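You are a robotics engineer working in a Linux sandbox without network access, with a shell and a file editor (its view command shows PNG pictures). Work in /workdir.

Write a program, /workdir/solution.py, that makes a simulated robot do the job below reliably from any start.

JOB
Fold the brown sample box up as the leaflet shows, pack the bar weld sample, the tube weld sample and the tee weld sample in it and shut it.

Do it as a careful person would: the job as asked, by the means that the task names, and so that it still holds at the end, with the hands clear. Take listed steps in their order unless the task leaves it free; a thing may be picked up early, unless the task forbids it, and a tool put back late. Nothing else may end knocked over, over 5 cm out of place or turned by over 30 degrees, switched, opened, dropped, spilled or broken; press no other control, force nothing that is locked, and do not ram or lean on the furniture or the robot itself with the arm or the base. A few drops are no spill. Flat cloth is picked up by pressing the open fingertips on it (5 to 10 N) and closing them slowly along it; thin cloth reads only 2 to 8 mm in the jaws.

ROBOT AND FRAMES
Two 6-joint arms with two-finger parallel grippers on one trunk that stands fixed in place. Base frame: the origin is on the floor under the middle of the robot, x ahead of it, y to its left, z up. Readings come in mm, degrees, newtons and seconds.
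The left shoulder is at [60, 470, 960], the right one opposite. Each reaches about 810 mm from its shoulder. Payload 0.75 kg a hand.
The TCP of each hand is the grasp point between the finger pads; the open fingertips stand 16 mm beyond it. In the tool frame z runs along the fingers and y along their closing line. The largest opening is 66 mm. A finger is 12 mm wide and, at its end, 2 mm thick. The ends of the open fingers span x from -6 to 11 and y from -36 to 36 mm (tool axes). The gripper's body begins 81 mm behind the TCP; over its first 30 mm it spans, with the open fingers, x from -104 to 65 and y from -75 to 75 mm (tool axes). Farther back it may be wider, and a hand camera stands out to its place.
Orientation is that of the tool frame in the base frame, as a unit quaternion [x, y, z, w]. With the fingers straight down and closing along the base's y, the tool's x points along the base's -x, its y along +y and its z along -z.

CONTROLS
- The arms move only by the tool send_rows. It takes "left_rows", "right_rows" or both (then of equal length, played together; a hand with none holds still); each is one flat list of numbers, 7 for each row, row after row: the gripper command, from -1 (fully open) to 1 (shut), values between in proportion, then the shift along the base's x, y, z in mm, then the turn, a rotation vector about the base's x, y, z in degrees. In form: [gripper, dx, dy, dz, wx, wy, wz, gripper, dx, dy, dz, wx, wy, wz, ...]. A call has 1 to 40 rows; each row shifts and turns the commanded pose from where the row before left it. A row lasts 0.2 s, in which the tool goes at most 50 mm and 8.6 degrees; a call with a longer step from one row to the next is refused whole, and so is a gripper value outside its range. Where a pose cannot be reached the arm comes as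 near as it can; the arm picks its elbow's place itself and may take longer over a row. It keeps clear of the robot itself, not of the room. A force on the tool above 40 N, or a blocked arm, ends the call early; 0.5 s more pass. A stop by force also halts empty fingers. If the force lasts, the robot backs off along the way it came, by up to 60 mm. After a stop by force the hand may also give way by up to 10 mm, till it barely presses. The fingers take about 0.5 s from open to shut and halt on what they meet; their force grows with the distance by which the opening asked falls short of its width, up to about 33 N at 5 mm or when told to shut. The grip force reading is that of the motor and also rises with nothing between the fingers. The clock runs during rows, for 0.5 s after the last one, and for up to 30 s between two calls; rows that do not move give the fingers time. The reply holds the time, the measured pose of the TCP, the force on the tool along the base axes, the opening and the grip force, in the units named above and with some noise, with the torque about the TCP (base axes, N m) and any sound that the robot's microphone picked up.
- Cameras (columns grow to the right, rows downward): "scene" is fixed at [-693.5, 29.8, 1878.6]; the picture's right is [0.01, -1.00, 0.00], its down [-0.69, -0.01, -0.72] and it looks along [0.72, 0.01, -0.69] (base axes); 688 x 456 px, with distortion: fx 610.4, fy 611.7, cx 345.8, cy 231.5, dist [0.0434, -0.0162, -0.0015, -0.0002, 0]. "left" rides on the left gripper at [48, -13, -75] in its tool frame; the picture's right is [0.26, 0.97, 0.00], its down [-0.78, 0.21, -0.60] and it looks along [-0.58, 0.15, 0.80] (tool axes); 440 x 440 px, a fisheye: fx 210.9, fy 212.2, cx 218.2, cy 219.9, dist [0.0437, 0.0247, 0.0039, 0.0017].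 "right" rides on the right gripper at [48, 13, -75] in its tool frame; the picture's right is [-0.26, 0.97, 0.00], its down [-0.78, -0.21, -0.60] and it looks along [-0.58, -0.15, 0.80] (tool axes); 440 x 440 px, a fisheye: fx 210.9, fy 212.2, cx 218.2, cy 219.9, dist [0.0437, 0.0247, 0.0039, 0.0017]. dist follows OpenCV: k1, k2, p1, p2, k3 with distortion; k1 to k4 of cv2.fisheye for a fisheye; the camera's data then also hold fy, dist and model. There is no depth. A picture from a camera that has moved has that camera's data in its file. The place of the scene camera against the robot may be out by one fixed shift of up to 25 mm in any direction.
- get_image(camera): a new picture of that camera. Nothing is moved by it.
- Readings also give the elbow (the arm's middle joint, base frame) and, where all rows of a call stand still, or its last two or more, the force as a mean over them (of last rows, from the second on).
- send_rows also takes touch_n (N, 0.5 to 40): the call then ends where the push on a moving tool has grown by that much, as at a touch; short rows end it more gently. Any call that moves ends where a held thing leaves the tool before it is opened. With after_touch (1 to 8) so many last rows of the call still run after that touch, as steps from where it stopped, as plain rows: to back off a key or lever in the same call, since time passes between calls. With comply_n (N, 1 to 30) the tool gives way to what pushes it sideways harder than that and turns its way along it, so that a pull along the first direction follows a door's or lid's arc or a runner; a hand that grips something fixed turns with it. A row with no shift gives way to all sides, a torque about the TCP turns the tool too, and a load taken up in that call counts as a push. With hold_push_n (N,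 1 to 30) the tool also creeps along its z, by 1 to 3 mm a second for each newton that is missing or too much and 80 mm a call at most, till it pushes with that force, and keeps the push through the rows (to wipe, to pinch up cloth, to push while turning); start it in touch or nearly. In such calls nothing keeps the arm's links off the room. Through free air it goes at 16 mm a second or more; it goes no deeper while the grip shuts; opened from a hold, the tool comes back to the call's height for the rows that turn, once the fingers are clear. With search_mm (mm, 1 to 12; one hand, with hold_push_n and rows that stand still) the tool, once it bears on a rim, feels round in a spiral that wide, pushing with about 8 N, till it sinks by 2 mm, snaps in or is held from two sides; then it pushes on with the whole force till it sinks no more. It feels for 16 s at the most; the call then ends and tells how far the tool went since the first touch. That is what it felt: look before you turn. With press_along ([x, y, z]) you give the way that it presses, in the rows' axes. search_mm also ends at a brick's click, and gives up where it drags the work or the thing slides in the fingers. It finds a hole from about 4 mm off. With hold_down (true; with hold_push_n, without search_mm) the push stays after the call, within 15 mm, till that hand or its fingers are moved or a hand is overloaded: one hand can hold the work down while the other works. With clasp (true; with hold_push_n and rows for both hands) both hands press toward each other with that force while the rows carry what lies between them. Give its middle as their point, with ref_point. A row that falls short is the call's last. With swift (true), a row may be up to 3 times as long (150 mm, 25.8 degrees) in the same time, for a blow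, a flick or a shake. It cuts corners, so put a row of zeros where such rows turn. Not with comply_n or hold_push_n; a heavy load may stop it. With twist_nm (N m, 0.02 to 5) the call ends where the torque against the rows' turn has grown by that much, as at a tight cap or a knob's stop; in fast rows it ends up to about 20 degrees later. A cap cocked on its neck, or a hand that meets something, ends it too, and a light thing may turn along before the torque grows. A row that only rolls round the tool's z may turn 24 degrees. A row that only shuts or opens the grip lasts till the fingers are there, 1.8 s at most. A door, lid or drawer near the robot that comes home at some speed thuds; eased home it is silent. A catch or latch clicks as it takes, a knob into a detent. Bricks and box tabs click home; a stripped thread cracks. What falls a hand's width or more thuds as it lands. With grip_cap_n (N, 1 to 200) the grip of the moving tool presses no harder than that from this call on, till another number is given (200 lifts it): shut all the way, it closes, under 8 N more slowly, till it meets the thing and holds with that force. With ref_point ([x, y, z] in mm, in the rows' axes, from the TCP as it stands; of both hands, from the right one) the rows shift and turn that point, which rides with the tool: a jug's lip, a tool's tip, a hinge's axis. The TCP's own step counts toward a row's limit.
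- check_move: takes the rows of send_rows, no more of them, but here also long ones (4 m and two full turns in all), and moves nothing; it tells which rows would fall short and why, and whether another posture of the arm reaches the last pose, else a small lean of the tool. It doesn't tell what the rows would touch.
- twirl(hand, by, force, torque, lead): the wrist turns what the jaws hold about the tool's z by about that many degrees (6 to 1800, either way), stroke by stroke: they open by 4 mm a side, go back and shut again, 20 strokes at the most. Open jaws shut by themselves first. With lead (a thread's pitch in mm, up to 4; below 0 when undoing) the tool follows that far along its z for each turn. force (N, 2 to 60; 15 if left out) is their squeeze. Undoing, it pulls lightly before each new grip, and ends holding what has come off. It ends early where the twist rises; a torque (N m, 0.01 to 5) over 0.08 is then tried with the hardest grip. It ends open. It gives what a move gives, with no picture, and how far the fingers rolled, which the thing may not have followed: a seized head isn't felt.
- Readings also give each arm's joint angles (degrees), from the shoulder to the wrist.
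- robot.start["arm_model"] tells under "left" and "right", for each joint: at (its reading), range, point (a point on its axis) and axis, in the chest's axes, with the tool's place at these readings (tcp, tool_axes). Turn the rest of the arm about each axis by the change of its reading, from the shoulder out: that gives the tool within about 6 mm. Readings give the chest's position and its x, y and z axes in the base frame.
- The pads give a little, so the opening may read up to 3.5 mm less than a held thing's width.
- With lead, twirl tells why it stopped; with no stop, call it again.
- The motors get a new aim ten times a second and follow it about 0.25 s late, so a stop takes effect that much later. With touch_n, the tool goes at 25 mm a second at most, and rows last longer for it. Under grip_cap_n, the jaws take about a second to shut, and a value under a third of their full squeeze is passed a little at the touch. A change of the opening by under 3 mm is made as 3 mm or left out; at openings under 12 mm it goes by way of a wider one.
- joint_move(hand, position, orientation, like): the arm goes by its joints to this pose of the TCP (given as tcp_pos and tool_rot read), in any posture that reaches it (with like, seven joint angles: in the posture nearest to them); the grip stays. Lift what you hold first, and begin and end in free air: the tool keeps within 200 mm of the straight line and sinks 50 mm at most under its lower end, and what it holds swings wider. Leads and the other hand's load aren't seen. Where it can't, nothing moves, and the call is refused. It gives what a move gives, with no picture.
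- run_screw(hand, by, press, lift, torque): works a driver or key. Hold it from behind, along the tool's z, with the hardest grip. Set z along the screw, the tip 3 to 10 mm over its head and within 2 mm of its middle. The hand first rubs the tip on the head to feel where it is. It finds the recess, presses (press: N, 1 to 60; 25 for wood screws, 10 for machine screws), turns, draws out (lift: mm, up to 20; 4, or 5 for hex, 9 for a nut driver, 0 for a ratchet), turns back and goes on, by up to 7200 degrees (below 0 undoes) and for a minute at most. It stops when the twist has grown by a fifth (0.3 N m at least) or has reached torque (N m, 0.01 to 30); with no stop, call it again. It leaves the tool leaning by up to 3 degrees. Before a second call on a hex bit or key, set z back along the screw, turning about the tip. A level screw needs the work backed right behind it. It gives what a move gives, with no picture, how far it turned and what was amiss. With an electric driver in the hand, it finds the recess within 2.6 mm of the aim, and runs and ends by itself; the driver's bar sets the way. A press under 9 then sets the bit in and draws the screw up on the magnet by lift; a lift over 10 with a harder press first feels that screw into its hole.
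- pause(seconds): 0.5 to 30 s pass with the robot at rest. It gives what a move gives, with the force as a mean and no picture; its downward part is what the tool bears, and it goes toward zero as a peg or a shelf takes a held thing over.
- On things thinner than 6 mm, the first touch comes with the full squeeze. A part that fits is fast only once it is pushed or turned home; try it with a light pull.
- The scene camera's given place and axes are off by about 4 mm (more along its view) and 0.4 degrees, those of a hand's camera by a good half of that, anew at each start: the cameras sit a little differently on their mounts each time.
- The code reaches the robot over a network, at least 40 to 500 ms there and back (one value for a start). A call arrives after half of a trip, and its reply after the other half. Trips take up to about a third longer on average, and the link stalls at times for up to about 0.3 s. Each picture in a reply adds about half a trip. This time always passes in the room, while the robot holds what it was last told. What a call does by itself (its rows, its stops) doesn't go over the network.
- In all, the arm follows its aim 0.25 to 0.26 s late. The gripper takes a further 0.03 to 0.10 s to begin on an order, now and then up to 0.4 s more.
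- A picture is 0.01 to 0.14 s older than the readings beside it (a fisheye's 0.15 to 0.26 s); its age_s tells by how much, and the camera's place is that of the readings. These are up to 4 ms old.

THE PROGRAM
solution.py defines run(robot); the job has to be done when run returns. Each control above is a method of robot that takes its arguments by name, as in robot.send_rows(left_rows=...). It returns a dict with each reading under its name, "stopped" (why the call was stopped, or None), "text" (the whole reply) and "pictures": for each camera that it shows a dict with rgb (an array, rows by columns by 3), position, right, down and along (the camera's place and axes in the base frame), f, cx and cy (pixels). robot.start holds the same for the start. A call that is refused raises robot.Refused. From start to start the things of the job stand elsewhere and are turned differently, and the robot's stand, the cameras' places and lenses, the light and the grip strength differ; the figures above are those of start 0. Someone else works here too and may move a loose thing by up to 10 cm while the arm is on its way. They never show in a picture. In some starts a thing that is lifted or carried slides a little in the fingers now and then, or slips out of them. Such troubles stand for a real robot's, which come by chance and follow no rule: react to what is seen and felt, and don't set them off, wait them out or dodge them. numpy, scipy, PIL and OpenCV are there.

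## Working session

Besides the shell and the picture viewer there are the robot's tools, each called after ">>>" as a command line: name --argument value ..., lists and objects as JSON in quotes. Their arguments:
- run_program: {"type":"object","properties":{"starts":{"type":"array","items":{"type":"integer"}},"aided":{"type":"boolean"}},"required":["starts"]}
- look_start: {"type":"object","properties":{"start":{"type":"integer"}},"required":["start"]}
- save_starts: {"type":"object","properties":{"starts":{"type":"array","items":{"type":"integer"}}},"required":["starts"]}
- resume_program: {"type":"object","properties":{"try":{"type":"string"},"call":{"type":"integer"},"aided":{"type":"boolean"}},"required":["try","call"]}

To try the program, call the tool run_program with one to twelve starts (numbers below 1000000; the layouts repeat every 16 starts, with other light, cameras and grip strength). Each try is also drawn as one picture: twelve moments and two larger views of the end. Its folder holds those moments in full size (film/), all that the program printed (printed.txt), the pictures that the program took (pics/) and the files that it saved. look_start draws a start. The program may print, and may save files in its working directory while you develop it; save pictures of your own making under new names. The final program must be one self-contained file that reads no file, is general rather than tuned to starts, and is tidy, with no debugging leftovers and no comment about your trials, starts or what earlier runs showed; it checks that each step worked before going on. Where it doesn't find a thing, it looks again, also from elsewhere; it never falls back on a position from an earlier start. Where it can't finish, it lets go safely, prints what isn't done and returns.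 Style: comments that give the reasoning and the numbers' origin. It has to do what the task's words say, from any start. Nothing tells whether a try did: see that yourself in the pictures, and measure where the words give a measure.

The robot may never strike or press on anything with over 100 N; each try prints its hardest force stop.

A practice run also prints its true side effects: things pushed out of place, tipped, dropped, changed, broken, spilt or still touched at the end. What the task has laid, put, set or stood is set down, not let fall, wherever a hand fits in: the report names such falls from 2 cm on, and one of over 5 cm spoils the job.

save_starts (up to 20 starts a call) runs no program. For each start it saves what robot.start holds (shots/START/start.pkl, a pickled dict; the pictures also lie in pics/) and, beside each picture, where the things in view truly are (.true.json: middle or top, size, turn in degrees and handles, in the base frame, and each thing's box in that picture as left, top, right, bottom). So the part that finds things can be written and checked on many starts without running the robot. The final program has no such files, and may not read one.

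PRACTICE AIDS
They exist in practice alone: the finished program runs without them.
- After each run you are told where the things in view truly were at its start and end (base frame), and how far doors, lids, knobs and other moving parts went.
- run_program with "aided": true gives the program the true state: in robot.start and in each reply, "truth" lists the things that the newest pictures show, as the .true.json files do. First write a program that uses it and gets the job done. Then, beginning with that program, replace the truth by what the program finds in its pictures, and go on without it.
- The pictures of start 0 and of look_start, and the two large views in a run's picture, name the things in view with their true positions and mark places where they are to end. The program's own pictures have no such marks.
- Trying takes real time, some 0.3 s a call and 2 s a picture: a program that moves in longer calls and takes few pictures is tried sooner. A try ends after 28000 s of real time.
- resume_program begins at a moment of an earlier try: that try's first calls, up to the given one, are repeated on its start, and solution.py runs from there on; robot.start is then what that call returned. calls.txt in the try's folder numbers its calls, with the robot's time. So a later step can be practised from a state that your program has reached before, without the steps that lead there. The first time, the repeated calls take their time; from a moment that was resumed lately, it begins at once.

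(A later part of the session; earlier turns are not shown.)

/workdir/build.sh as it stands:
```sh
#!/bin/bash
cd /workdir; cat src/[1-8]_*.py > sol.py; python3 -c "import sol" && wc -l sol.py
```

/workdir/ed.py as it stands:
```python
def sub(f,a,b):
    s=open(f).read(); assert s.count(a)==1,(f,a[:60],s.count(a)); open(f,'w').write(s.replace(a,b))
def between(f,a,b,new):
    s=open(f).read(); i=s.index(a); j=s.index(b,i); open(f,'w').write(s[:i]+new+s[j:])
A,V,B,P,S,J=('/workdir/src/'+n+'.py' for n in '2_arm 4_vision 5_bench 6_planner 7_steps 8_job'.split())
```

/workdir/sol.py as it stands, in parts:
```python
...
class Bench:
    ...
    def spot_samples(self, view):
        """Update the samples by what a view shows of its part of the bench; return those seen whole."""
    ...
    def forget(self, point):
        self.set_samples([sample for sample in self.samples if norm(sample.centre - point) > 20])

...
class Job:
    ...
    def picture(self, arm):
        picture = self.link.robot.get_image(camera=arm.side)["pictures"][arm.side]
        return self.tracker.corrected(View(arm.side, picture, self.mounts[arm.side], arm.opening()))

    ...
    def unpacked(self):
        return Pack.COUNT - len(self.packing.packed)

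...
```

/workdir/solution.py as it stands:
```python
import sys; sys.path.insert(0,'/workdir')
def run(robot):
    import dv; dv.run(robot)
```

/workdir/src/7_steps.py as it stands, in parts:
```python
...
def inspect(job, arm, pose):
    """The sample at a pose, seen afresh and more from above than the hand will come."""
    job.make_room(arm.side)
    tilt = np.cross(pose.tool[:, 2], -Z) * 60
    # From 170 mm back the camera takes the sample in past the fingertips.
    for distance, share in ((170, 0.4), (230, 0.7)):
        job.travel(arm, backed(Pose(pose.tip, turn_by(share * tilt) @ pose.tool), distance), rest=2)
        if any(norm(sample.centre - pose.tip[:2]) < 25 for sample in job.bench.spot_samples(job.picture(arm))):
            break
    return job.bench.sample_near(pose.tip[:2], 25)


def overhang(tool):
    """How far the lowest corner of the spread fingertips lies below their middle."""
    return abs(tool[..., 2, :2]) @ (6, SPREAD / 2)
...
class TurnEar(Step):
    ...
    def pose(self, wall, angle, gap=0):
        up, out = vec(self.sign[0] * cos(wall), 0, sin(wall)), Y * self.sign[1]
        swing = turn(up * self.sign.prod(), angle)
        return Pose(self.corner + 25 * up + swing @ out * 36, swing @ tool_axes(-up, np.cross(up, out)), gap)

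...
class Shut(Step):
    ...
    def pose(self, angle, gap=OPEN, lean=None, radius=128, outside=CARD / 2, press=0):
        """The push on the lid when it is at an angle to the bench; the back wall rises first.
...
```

```bash
cd /workdir; grep -n "^survey" runs/070_start*/out.txt | cut -c1-420 | sed 's/e[-0-9,]* .*h7[0-9.]* [^ ]* [^ ]* //'; sed -n 565,680p runs/070_start79/trace.txt | grep -v "view_of" | cut -c1-150
```

```text
runs/070_start64/out.txt:1:survey 39 @283,299,-118 ['564,26,141,69,28', '578,-126,-152,84,22', '374,29,143,67,35'] ['bar558,15,141', 'tub570,-138,-153', 'tee372,21,-37']
runs/070_start66/out.txt:1:survey 40 @468,6,-8 ['464,-239,152,69,34', '611,-247,-179,66,29', '633,-151,71,80,27'] ['bar605,-251,0', 'tub627,-157,-109', 'tee462,-240,-28']
runs/070_start67/out.txt:1:survey 39 @321,294,45 ['448,-150,131,69,36', '536,259,-144,89,20', '576,151,106,66,26'] ['bar582,143,106', 'tub545,249,34', 'tee452,-155,-48']
runs/070_start68/out.txt:1:survey 39 @380,250,71 ['550,2,121,80,23', '597,-151,177,65,32', '406,-113,116,72,27'] ['bar409,-130,116', 'tub552,-5,-60', 'tee602,-158,-4']
runs/070_start69/out.txt:1:survey 39 @324,59,-24 ['298,-203,167,80,23', '551,-238,177,66,35', '313,-291,-167,71,28'] ['bar313,-291,-168', 'tub298,-203,168', 'tee554,-235,178']
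runs/070_start71/out.txt:1:survey 40 @474,31,12 ['519,-217,-148,68,29', '561,-332,92,69,34', '400,-252,179,79,30'] ['bar509,-228,30', 'tub392,-260,177', 'tee554,-343,-90']
runs/070_start72/out.txt:1:survey 40 @462,74,-11 ['524,-227,101,69,33', '608,-320,70,70,27', '404,-198,-179,78,24', '589,73,81,104,33'] ['bar601,-328,69', 'tub398,-207,180', 'tee522,-233,-79']
runs/070_start73/out.txt:1:survey 40 @430,41,2 ['398,-226,101,69,26', '322,-353,121,82,22', '518,-387,137,67,33'] ['bar401,-226,-79', 'tub325,-355,122', 'tee524,-386,137']
runs/070_start74/out.txt:1:survey 39 @433,253,26 ['455,-27,129,83,23', '550,24,53,68,28', '616,70,145,70,30'] ['bar548,21,-129', 'tub452,-31,-51', 'tee618,71,143']
runs/070_start76/out.txt:1:survey 39 @466,16,3 ['301,-295,79,69,37', '314,-187,129,69,25', '539,-376,159,82,22'] ['bar317,-193,-50', 'tub539,-382,159', 'tee305,-298,79']
runs/070_start77/out.txt:1:survey 41 @397,-6,-5 ['520,-317,-174,66,37', '301,-325,88,71,28', '338,-227,129,85,22'] ['bar304,-328,88', 'tub341,-233,131', 'tee527,-316,-174']
runs/070_start79/out.txt:1:survey 40 @436,19,22 ['501,-230,90,82,22', '557,-278,114,69,33', '365,-333,172,69,28'] ['bar365,-335,-7', 'tub495,-231,-89', 'tee558,-277,-66']
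454 act:1942 l e1,3,1 F-6,0,8 g8.6 lbe=89 bw=85 rbe=89 @=449,195,-12t85
455 act:1943 
456 act:1944 l e-0,1,-1 F-10,9,4 g8.6 lbe=85 bw=35 wt=84 iw=97 rbe=85 @=429,111,-11
457 let_go:1347 l e-0,1,-1 F-5,5,1 g26.2 wt=82
458 let_go:1348 l e-1,1,-2 F1,-1,-5 g26.2 
459 travel:2229 l e0,4,-0 F14,1,2 g65.9 
#   look 460 @429,111,-11 e6,-1,-1 bw=35(-1)
# [460] 976s Pack#1
#  hands [('l', '0,0,0', 1)] 68
461 travel:2229 l e-2,3,-1 F7,3,-1 g65.9 
462 inspect:1407 pic78 
463 travel:2229 l e-2,3,-2 F-1,1,-5 g65.9 
464 inspect:1407 pic79 
465 travel:2229 l e-1,3,-1 F3,-0,4 g54.1 
466 take_up:1451 pic80 
467 take_up:1453 l e-0,3,-0 F2,2,4 g54.1 
468 trim:360 l e0,1,-1 F1,1,4 g54.1 
469 trim:360 l e-1,-0,-0 F3,2,-8 g54.1 
470 take_up:1455 l e-0,-0,0 F1,2,3 g54.1 
471 take_up:1460 l e-1,1,-2 F-3,-1,13 g53.8 
472 take_up:1463 l e-0,-0,-1 F2,2,-9 g54.1 
473 take_up:1464 l e-1,-1,-0 F-2,0,3 g0.0 
# ! 473 To pack the three weld samples: the sample is not in the jaws; looking again.
474 withdraw:2252 l e-1,-1,-0 F-0,1,3 g17.9 
475 withdraw:2253 l e-1,-1,-2 F-2,-1,-5 g17.9 
476 travel:2229 l e-1,3,-0 F2,1,-5 g65.6 
#   look 477 @429,111,-11 e6,-0,-1 
# [477] 1000s Pack#2
#  hands [('l', '0,0,0', 1)] 16
478 travel:2229 l e-1,2,-1 F-7,8,-1 g65.6 
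479 inspect:1407 pic82 
480 travel:2229 l e-1,2,-1 F1,-0,-6 g65.6 
481 inspect:1407 pic83 
482 travel:2229 l e-3,2,0 F0,-1,3 g53.8 
483 take_up:1451 pic84 
484 take_up:1453 l e-2,2,0 F1,-1,3 g53.8 
485 trim:360 l e-3,2,-4 F-7,7,2 g53.8 
486 trim:360 l e-2,1,-2 F-4,3,-0 g53.8 
487 take_up:1455 l e-1,1,-1 F1,-1,3 g53.8 
488 take_up:1460 l e-0,1,0 F2,0,17 g53.1 
489 take_up:1463 l e-2,1,-2 F4,-3,-5 g53.8 
490 take_up:1464 l e-2,0,-1 F2,-2,0 g0.0 
# ! 490 To pack the three weld samples: the sample is not in the jaws; looking again.
491 withdraw:2252 l e-2,1,-1 F1,0,1 g17.9 
492 withdraw:2253 l e-1,2,-0 F-0,-0,-6 g17.9 
493 travel:2229 l e-1,3,-1 F8,2,-0 g65.9 
#   look 494 @429,111,-11 e3,1,-2 
# [494] 1028s Pack#3
#  hands [('r', '-48,-0,-0', 1)] 11
495 travel:2229 l e-0,2,-1 F0,1,-4 g65.9 
496 regain_command:257 
497 travel:2229 r e-4,3,-1 F-13,-20,-3 g65.6 
498 inspect:1407 pic86 
499 travel:2229 r e1,1,0 F2,3,2 g53.8 tub=531,-182,750,-89
500 take_up:1451 pic87 tub=546,-161,750,-88
# ! 500 To pack the three weld samples: the sample is not where it was seen; looking again.
501 withdraw:2252 r e-0,0,-2 F1,1,2 g65.6 
502 withdraw:2253 r e1,3,1 F11,16,-3 g65.6 
503 travel:2229 r e-2,2,-1 F5,12,-1 g65.6 
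#   look 504 @429,111,-11 e7,-6,-1 
# [504] 1046s Pack#4
#  hands [('r', '-48,-0,-0', 1)] 17
505 travel:2229 r e1,-1,-1 F-8,-5,-0 g65.6 
506 inspect:1407 pic89 
507 travel:2229 r e1,0,1 F2,2,3 g53.8 
508 take_up:1451 pic90 
509 take_up:1453 r e1,1,2 F2,1,3 g53.8 
510 trim:360 r e-0,1,-1 F2,1,3 g53.8 
511 take_up:1455 r e-0,0,-1 F3,1,2 g53.8 
512 take_up:1460 r e-0,0,1 F-1,-1,19 g53.8 
513 take_up:1463 r e-0,0,-2 F10,4,-7 g53.8 
514 take_up:1464 r e-1,0,-0 F1,-1,3 g24.6 bar=364,-332,748,-7
515 take_up:1467 r e-2,-1,-5 F-1,-0,-8 g24.6 bar=364,-333,839,-7
516 travel:2229 r e-6,-0,-6 F-0,-1,1 g24.6 bar=373,114,841,-100
517 confirm:2322 pic91 
#  confirm @429,111,-11 e8,0,-1 
518 set_down:1473 r e-3,-3,-7 F-7,-20,1 g24.6 bar=377,116,759,-101
519 trim:360 r e-1,-0,-4 F2,9,-8 g24.6 bar=380,119,763,-100
520 trim:360 r e1,-1,-3 F1,-2,-9 g24.6 bar=382,118,764,-101
521 set_down:1476 r e1,1,-1 F-5,-16,4 g24.6 bar=383,119,751,-101
522 set_down:1478 r e1,3,1 F-2,-6,1 g35.5 @=429,110,-11 bar=382,119,751,-101
523 set_down:1479 r e1,2,3 F-1,-2,-6 g35.5 
524 travel:2229 r e1,0,-1 F5,16,0 g65.6 
#   look 525 @429,110,-11 e6,-0,-1 
# [525] 1078s Pack#5
#   move l 435,109,-12 > 360,94,-20
526 travel:2229 r e2,-0,-1 F7,1,5 g65.6 
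527 travel:2229 l e-1,2,0 F-7,6,1 g25.9 
528 confirm:2322 pic93 
#  confirm @429,110,-11 e7,-1,-1 
529 come:1313 l e-1,2,2 F1,1,4 g25.9 
530 trim:360 l e-3,2,-2 F-5,5,3 g25.9 
531 trim:360 l e-0,0,-1 F-8,4,3 g25.9 
532 grip:1337 l e-1,-0,-1 F-6,4,2 g1.9 @=428,111,-11
533 take_along:1330 l e1,1,-1 F9,-4,-5 g1.9 @=355,97,-19 bar=310,111,751,-108
534 let_go:1347 l e1,1,-1 F2,-1,-0 g19.8 @=354,97,-19
535 let_go:1348 l e0,0,-2 F1,0,-6 g19.8 
536 travel:2229 l e-1,2,-1 F1,-1,-5 g65.9 
#   look 537 @354,97,-19 e6,3,-0 
#  hands [('r', '48,0,0', 1)] 39
538 travel:2229 l e-0,3,0 F5,2,3 g65.9 
539 travel:2229 r e-4,3,-2 F-10,-19,-2 g65.6 
540 inspect:1407 pic95 
541 travel:2229 r e2,-1,-1 F13,19,4 g65.6 
542 inspect:1407 pic96 
# ! 542 To pack the three weld samples: the sample is not where it was seen; looking again.
543 travel:2229 r e0,-0,-1 F8,14,-1 g65.6 
#   look 544 @354,97,-19 e7,2,-0 
# [544] 1126s Pack#6
```

```bash
cd /workdir; cat > e1.py <<'EOF'
from ed import *
sub(S,'''for sample in job.bench.spot_samples(job.picture(arm))):
            break
''','''for sample in job.bench.spot_samples(job.picture(arm))):
            break
    else:
        # From afar, a patch of floor by the bench's edge can pass for one more sample.
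        if len(job.bench.samples) > job.unpacked():
            job.bench.forget(pose.tip[:2])
''')
EOF
python e1.py && ./build.sh; ls runs/070_start79 runs/070_start79/pics | head -30; head -c 1200 runs/070_start79/calls.txt; cat all.sh; nproc
```

```text
2507 sol.py
runs/070_start79:
calls.txt
film
film.png
out.txt
pics
pics.pkl
printed.txt
servo.pkl
solution.py
states.pkl
trace.txt

runs/070_start79/pics:
000_left.json
000_left.png
000_right.json
000_right.png
000_scene.json
000_scene.png
008_left.json
008_left.png
010_left.json
010_left.png
013_left.json
013_left.png
015_left.json
015_left.png
019_right.json
019_right.png
1 1.1 s joint_move
2 2.1 s send_rows
3 3.0 s joint_move
4 4.0 s send_rows
5 5.7 s send_rows
6 7.2 s send_rows
7 7.3 s get_image
8 9.1 s send_rows
9 9.2 s get_image
10 11.4 s send_rows
11 11.6 s get_image
12 13.5 s send_rows
13 13.6 s get_image
14 15.0 s send_rows
15 18.6 s send_rows
16 18.8 s get_image
17 20.5 s send_rows
18 20.7 s get_image
19 22.8 s send_rows
20 23.0 s get_image
21 24.9 s send_rows
22 25.1 s get_image
23 30.2 s send_rows
24 30.3 s get_image
25 36.3 s send_rows
26 36.5 s get_image
27 41.8 s send_rows
28 42.0 s get_image
29 48.0 s send_rows
30 48.2 s get_image
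31 54.6 s send_rows
32 59.3 s send_rows
33 59.4 s get_image
34 62.6 s send_rows
35 62.8 s get_image
36 65.2 s send_rows
37 65.3 s get_image
38 74.2 s send_rows
39 76.9 s send_rows
40 77.0 s get_image
41 87.6 s send_rows
42 89.5 s send_rows
43 89.6 s get_image
44 91.3 s send_rows
45 92.6 s send_rows
46 93.7 s send_rows
47 98.1 s send_rows
48 99.2 s send_rows
49 100.5 s send_rows
50 102.5 s send_rows
51 102.7 s get_image
52 106.7 s send_rows
53 106.9 s get_image
54 108.8 s send_rows
55 109.9 s send_rows
56 111.2 s send_rows
57 113.1 s send_rows
58 115.3 s send_rows
59 117.5 s send_rows
60 122.1 s pause
61 123.7#!/bin/bash
cd /workdir; export OMP_NUM_THREADS=1 OPENBLAS_NUM_THREADS=1; seq 0 15 | xargs -P2 -I{} sh -c 'python3 fk.py {} > /tmp/fk{}.txt 2>&1'
for n in $(seq 0 15); do python3 - $n <<'F'
import sys,re; t=open(f'/tmp/fk{sys.argv[1]}.txt').read(); w=t.split()
low=[];st=''
for x in w:
    if x[0]=='|': st=x
    m=re.fullmatch(r'[lr]+(-?\d+)',x)
    if m and int(m[1])<3: low.append(st+m[1])
print(*w[:2],'moves',t.count(' >'),'slides',t.count('SLIDE'),*low,re.sub('!The box is folded.*','ok',t[t.find('!'):].strip())[:200])
F
done
2
```

```bash
cd /workdir; cat src/1_geometry.py src/2_arm.py
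```

```text
"""Fold the mailer box, pack the three weld samples in it and shut it.

The hand cameras follow a hinged model of the blank; the same fit calibrates
the arms.  Before every step the program looks, checks that a hand can do the
step where the box lies, and slides the box elsewhere if none can.  Folded card
springs back, so each crease is bent well past the angle that it has to keep.

Units are mm, degrees, newtons and seconds.  The box frame has its origin on
the bench under the middle of the box floor, y toward the lid and z up.
"""
import itertools
import re
from collections import namedtuple
from contextlib import contextmanager
from functools import cached_property

import cv2
import numpy as np
from scipy import ndimage
from scipy.spatial import cKDTree
from scipy.spatial.transform import Rotation

X, Y, Z = np.eye(3)
NO_FORCE = np.zeros(3)
SIDES = ("left", "right")


class Setback(Exception):
    """A step did not go as planned; it may be tried again."""


class OutOfReach(Exception):
    """The box cannot be brought to where a step can be done."""


class GiveUp(Exception):
    """The job cannot be finished."""


# ---------------------------------------------------------------- geometry

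def vec(*values):
    return np.array(values, float)


def sin(angle):
    return np.sin(np.radians(angle))


def cos(angle):
    return np.cos(np.radians(angle))


def atan2(y, x):
    return np.degrees(np.arctan2(y, x))


def wrap(angle):
    return (angle + 180) % 360 - 180


def norm(v):
    return np.sqrt(np.einsum("...i,...i", v, v))


def unit(v):
    return v / (norm(v)[..., None] + 1e-12)


def steps(count):
    """Fractions of a way, without its start and with its end."""
    count = max(1, int(np.ceil(count)))
    return np.arange(1, count + 1) / count


def turn(axis, angle):
    """Matrix of a turn about a unit axis; an array of angles gives a stack."""
    x, y, z = axis
    cross = np.array([[0, -z, y], [z, 0, -x], [-y, x, 0]])
    angle = np.asarray(angle, float)[..., None, None]
    return np.eye(3) + sin(angle) * cross + (1 - cos(angle)) * (cross @ cross)


def turn_by(rotation_vector):
    return turn(unit(rotation_vector), norm(rotation_vector))


def rotation_vector(matrix):
    return Rotation.from_matrix(matrix).as_rotvec(degrees=True)


def tool_axes(along, closing):
    """Tool orientation with the fingers along one way, closing along another."""
    z = unit(along)
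    y = unit(closing - z * (closing @ z))
    return np.column_stack([np.cross(y, z), y, z])


# Links as in robot.start["arm_model"].  The upper arm is bent by KINK.  Joints
# are heading, shoulder, elbow, roll, pitch and spin, for both arms alike.
SHOULDER = {"left": vec(60, 470, 960), "right": vec(60, -470, 960)}
UPPER_ARM, FOREARM, HAND, KINK = 305.85, 300.0, 200.0, 11.23
TIP = vec(2, 0, 16)  # middle of the fingertips in the tool frame

# The joints' ranges less 5 degrees for their offsets.  Elbow and pitch also
# stay away from straight, where rows fall short or the forearm whips round.
JOINT_LOW = vec(-170, -60, 41, -168, 14, -168)
JOINT_HIGH = vec(170, 66, 160, 168, 120, 168)
MM_PER_DEGREE = vec(5, 4, 1.7, 2, 3, 2)  # shift of the work that uses a degree up


def forward(side, q):
    """Tip, tool axes, and each joint's axis and place for joint angles q."""
    heading = turn(Z, q[0])
    shoulder = SHOULDER[side]
    elbow = shoulder + UPPER_ARM * heading @ vec(sin(q[1] + KINK), 0, cos(q[1] + KINK))
    forearm = heading @ turn(Y, q[1] + q[2])
    wrist = elbow + FOREARM * forearm[:, 2]
    rolled = forearm @ turn(Z, q[3])
    tool = rolled @ turn(Y, q[4]) @ turn(Z, q[5])
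    axes = np.array([Z, heading[:, 1], heading[:, 1], forearm[:, 2], rolled[:, 1], tool[:, 2]])
    places = np.array([shoulder, shoulder, elbow, wrist, wrist, wrist])
    return wrist + tool @ (TIP + HAND * Z), tool, axes, places


def inverse(side, tip, tool):
    """Joint angles, elbow up, for a tip pose or a stack of them."""
    wrist = tip - tool @ (TIP + HAND * Z) - SHOULDER[side]
    out, up, far = norm(wrist[..., :2]), wrist[..., 2], norm(wrist)
    inner = (UPPER_ARM ** 2 + far ** 2 - FOREARM ** 2) / (2 * UPPER_ARM * far)
    upper = atan2(out, up) - np.degrees(np.arccos(np.clip(inner, -1, 1)))
    fore = atan2(out - UPPER_ARM * sin(upper), up - UPPER_ARM * cos(upper))
    heading = atan2(wrist[..., 1], wrist[..., 0])
    local = np.swapaxes(turn(Z, heading) @ turn(Y, fore), -1, -2) @ tool
    return np.stack([heading, upper - KINK, fore - upper + KINK,
                     atan2(local[..., 1, 2], local[..., 0, 2]),
                     np.degrees(np.arccos(np.clip(local[..., 2, 2], -1, 1))),
                     atan2(local[..., 2, 1], -local[..., 2, 0])], -1)


def nearest_joints(side, tip, tool):
    return np.clip(inverse(side, tip, tool), JOINT_LOW - 3, JOINT_HIGH + 3)


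def joint_margin(q):
    """Roughly how many mm the work may shift before a joint runs out."""
    return (np.minimum(q - JOINT_LOW, JOINT_HIGH - q) * MM_PER_DEGREE).min(-1)


def path_margin(q):
    """The same for each of some paths through key poses; the wrist may come straight between two."""
    bends = q[..., 4, None] * np.stack([cos(q[..., 3]), sin(q[..., 3])], -1)
    starts, changes = bends[:, :-1], np.diff(bends, axis=1)
    share = np.clip(-(starts * changes).sum(-1) / (norm(changes) ** 2 + 1e-9), 0, 1)
    straightest = norm(starts + share[..., None] * changes).min(1, initial=90)
    margin = np.minimum(joint_margin(q).min(1), (straightest - JOINT_LOW[4]) * MM_PER_DEGREE[4])
    unwinds = (abs(np.diff(q, axis=1)) > 150).any((1, 2))
    return np.where(unwinds, -99, margin)


# -------------------------------------------------------------------- arms

OPEN = 66
PAD_GIVE = 1.5   # by which a moderate grip reads less than the thing's width
FULL_GRIP = 200  # as grip_cap_n, this lifts the cap

# Where the fingertips are to be, their opening, and the force they are to exert.
Pose = namedtuple("Pose", "tip tool gap push", defaults=(OPEN, NO_FORCE))

# The joints are springs with friction.  Fitted to commands and readings, in
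# degrees: the lag from friction, its growth and the sag per N m of the arm's
# own weight, and the give per N m of a push.
LAG = vec(0.28, 0, 0.15, 0.22, 0.05, 0.3)
LAG_PER_NM = vec(0, 0.09, 0.06, 0, 0.1, 0)
SAG_PER_NM = vec(0, 0.14, 0.17, 0, 0.06, 0)
GIVE_PER_NM = vec(0.72, 0.24, 0.26, 1.15, 1.04, 2.9)


def own_weight(tool, axes, places):
    """Torque in N m that the links (about 0.8 kg each) put on each joint."""
    shoulder, _, elbow, wrist = places[:4]
    links = ((2, shoulder + 0.68 * (elbow - shoulder), 0.8), (3, (elbow + wrist) / 2, 0.85),
             (6, wrist + tool @ vec(-10, 0, 100), 0.8))
    torque = np.zeros(6)
    for carriers, centre, mass in links:
        lever = np.cross(axes[:carriers], centre - places[:carriers])
        torque[:carriers] -= lever[:, 2] * 9.81e-3 * mass
    return torque


class Link:
    """The robot's calls, with the latest readings and a count of clicks heard."""

    def __init__(self, robot):
        self.robot, self.readings, self.clicks, self.arms = robot, robot.start, 0, []

    def move(self, name, **arguments):
        try:
            self.readings = getattr(self.robot, name)(**arguments)
        except self.robot.Refused as refusal:
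            raise Setback(f"{name} was refused: {refusal}") from None
        for line in self.readings["text"].splitlines():
            if line.startswith("heard"):
                self.clicks += line.count("click")
        return self.readings

    def wait(self, seconds):
        self.move("pause", seconds=seconds)


class Arm:
    """One arm, moved in true coordinates.

    The force readings are mostly friction, so pushes are not felt for: each
    joint is told to go as far past its aim as the push will bend it back.
    """

    def __init__(self, link, side):
        self.link, self.side = link, side
        link.arms.append(self)
        self.offsets = np.zeros(6)  # true less read joint angles; the tracker sets them
        self.lead = np.zeros(6)     # the way each joint last moved, -1 to 1
        self.bias = np.zeros(6)     # what trim() has added to the commands
        self.rise = 0               # mm by which the bench feels higher than it looks
        self.gap, self.push, self.cap = OPEN, NO_FORCE, FULL_GRIP
        self.lose_command()

    def reading(self):
        tool = Rotation.from_quat(self.link.readings[self.side + "_tool_rot"]).as_matrix()
        return vec(*self.link.readings[self.side + "_tcp_pos"]), tool

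    def joints(self):
        tcp, tool = self.reading()
        return inverse(self.side, tcp + tool @ TIP, tool) + self.offsets

    def opening(self):
        return self.link.readings[self.side + "_finger_gap"]

    def force(self):
        return norm(vec(*self.link.readings[self.side + "_wrist_force"]))

    def aimed(self):
        return Pose(*forward(self.side, self.aim)[:2], self.gap, self.push)

    def error(self):
        return forward(self.side, self.joints())[0] - self.aimed().tip

    def lose_command(self):
        """Rows add up from the commanded pose, which is now only roughly known."""
        self.command, self.aim, self.adrift = self.reading(), self.joints(), True
        self.push = NO_FORCE

    def regain_command(self):
        """A joint move, to be made in free air, sets the commanded pose outright."""
        if self.adrift:
            tcp, tool = self.reading()
            self.link.move("joint_move", hand=self.side, position=tcp.tolist(),
                           orientation=Rotation.from_matrix(tool).as_quat().tolist(),
                           like=list(self.link.readings[self.side + "_joint angles"]))
            self.command, self.aim, self.adrift = (tcp, tool), self.joints(), False

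    def order(self, q, firm=False):
        """The opening and TCP pose to command so that the joints truly come to q."""
        tip, tool, axes, places = forward(self.side, q)
        weight = own_weight(tool, axes, places)
        bend = np.cross(axes, tip - places) @ self.push / 1000 * GIVE_PER_NM
        # Friction opposes the last motion, or the push when that is meant to be firm.
        self.lead = np.clip(10 * bend if firm else self.lead + 10 * (q - self.aim), -1, 1)
        self.aim = q
        told = (q - self.offsets + self.bias + bend - SAG_PER_NM * weight
                + self.lead * (LAG + LAG_PER_NM * abs(weight)))
        tip, tool = forward(self.side, told)[:2]
        return self.gap, tip - tool @ TIP, tool

    def trace(self, poses, pace=25, least=1, firm=False):
        """Orders along straight lines: pace mm and 6 degrees a row, least rows a pose."""
        orders = []
        for pose in poses:
            start = self.aimed()
            swing = rotation_vector(pose.tool @ start.tool.T)
            gap = start.gap or self.opening()
            for t in steps(max(least, norm(pose.tip - start.tip) / pace, norm(swing) / 6)):
                q = inverse(self.side, start.tip + (pose.tip - start.tip) * t,
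                            turn_by(swing * t) @ start.tool)
                if joint_margin(q) < -20 or abs(q - self.aim).max() > 60:
                    self.lose_command()
                    raise Setback(f"the {self.side} arm would fall short")
                self.gap = pose.gap and gap + (pose.gap - gap) * t
                self.push = start.push + (pose.push - start.push) * t
                orders.append(self.order(q, firm))
        return orders

    def sweep(self, path):
        """Orders that run evenly by the joints through a list of joint angles."""
        orders = []
        for goal in path:
            start = self.aim
            marks = [forward(self.side, start + (goal - start) * t) for t in np.linspace(0, 1, 7)]
            rows = 6 * max(max(norm(b[0] - a[0]) / 45, norm(rotation_vector(b[1] @ a[1].T)) / 7.8)
                           for a, b in zip(marks, marks[1:]))
            orders += [self.order(start + (goal - start) * t) for t in steps(rows)]
        return orders

    def rows(self, orders):
        """Rows for as many orders as fit in a call, and the order behind each row."""
        (tcp, tool), rows, owners = self.command, [], []
        for index, (gap, next_tcp, next_tool) in enumerate(orders):
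            shift, swing = next_tcp - tcp, rotation_vector(next_tool @ tool.T)
            count = len(steps(max(norm(shift) / 49, norm(swing) / 8.5)))
            if len(owners) + count > 40:
                break
            rows += [1 - 2 * np.clip(gap / OPEN, 0, 1), *shift / count, *swing / count] * count
            owners += [index] * count
            tcp, tool = next_tcp, next_tool
        return [float(value) for value in rows], owners

    def send(self, orders, rest=0, cap=None):
        """Play orders, then stand still for rest rows; cap limits the squeeze."""
        orders = orders + orders[-1:] * rest
        options = {} if cap in (None, self.cap) else {"grip_cap_n": cap}
        self.cap = cap or self.cap
        restarts = 0
        while orders:
            rows, owners = self.rows(orders)
            reply = self.link.move("send_rows", **{self.side + "_rows": rows}, **options)
            options, stopped = {}, reply["stopped"]
            # Under a push the command lies some mm beyond the hand, so a slight shortfall does no harm.
            shortfalls = re.findall(r"short by ([\d.]+) mm and ([\d.]+) deg", reply["text"])
            short = any(float(mm) > 6 or float(degrees) > 3 for mm, degrees in shortfalls)
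            self.adrift |= bool(shortfalls)
            # Any stop sets both hands' commanded poses to the measured ones.
            if stopped and "left the tool" in stopped and restarts < 3:
                # Card that rolls or slides between the jaws counts as lost; go on.
                row = re.search(r"row (\d+)", stopped)
                orders = orders[owners[min(int(row[1]), len(owners)) - 1] if row else owners[-1]:]
                restarts += 1
                for arm in self.link.arms:
                    arm.command, arm.adrift = arm.reading(), True
                    if arm is not self:
                        arm.send([arm.order(arm.aim)])
            elif stopped or short or "out of reach" in reply["text"] and not shortfalls:
                for arm in self.link.arms if stopped else [self]:
                    arm.lose_command()
                raise Setback(stopped or f"the {self.side} arm fell short")
            else:
                self.command, orders = orders[owners[-1]][1:], orders[owners[-1] + 1:]

    def play(self, *poses, pace=25, least=1, firm=False, rest=0, cap=None):
        self.send(self.trace(poses, pace, least, firm), rest, cap)

    def trim(self, tolerance=1.5):
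        """In free air, take out what the readings show to be left of the error."""
        for _ in range(2):
            if norm(self.error()) < tolerance:
                break
            # A joint that fell short is told to go further; one that overshot only has to turn back.
            error = self.aim - self.joints()
            self.bias = self.bias + 0.8 * error * (error * self.lead > 0)
            self.lead = np.clip(self.lead + 8 * error, -1, 1)
            self.send([self.order(self.aim)], rest=1)
```

```bash
cd /workdir; ./all.sh; python -m pyflakes sol.py 2>&1 | head; awk 'length>125' sol.py | wc -l
```

```text
0 1113s moves 11 slides 2 |rs2 ok
1 996s moves 7 slides 0 ok
2 997s moves 7 slides 0 |ls2 ok
3 1041s moves 9 slides 0 ok
4 992s moves 6 slides 0 ok
5 1045s moves 10 slides 0 |P2 ok
6 1038s moves 9 slides 0 ok
7 1010s moves 9 slides 0 ok
8 984s moves 7 slides 0 |P1 ok
9 1003s moves 8 slides 0 ok
10 1138s moves 13 slides 1 ok
11 1020s moves 8 slides 0 ok
12 1034s moves 9 slides 0 |lbe2 ok
13 1043s moves 10 slides 0 ok
14 1012s moves 8 slides 0 ok
15 1031s moves 10 slides 0 ok
python3.13: No module named pyflakes
0
```

```bash
cd /workdir; cp sol.py solution.py; cp sol.py old/sol_073.py; grep -n "open(\|import " solution.py
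```

```text
11:import itertools
12:import re
13:from collections import namedtuple
14:from contextlib import contextmanager
15:from functools import cached_property
17:import cv2
18:import numpy as np
19:from scipy import ndimage
20:from scipy.spatial import cKDTree
21:from scipy.spatial.transform import Rotation
```

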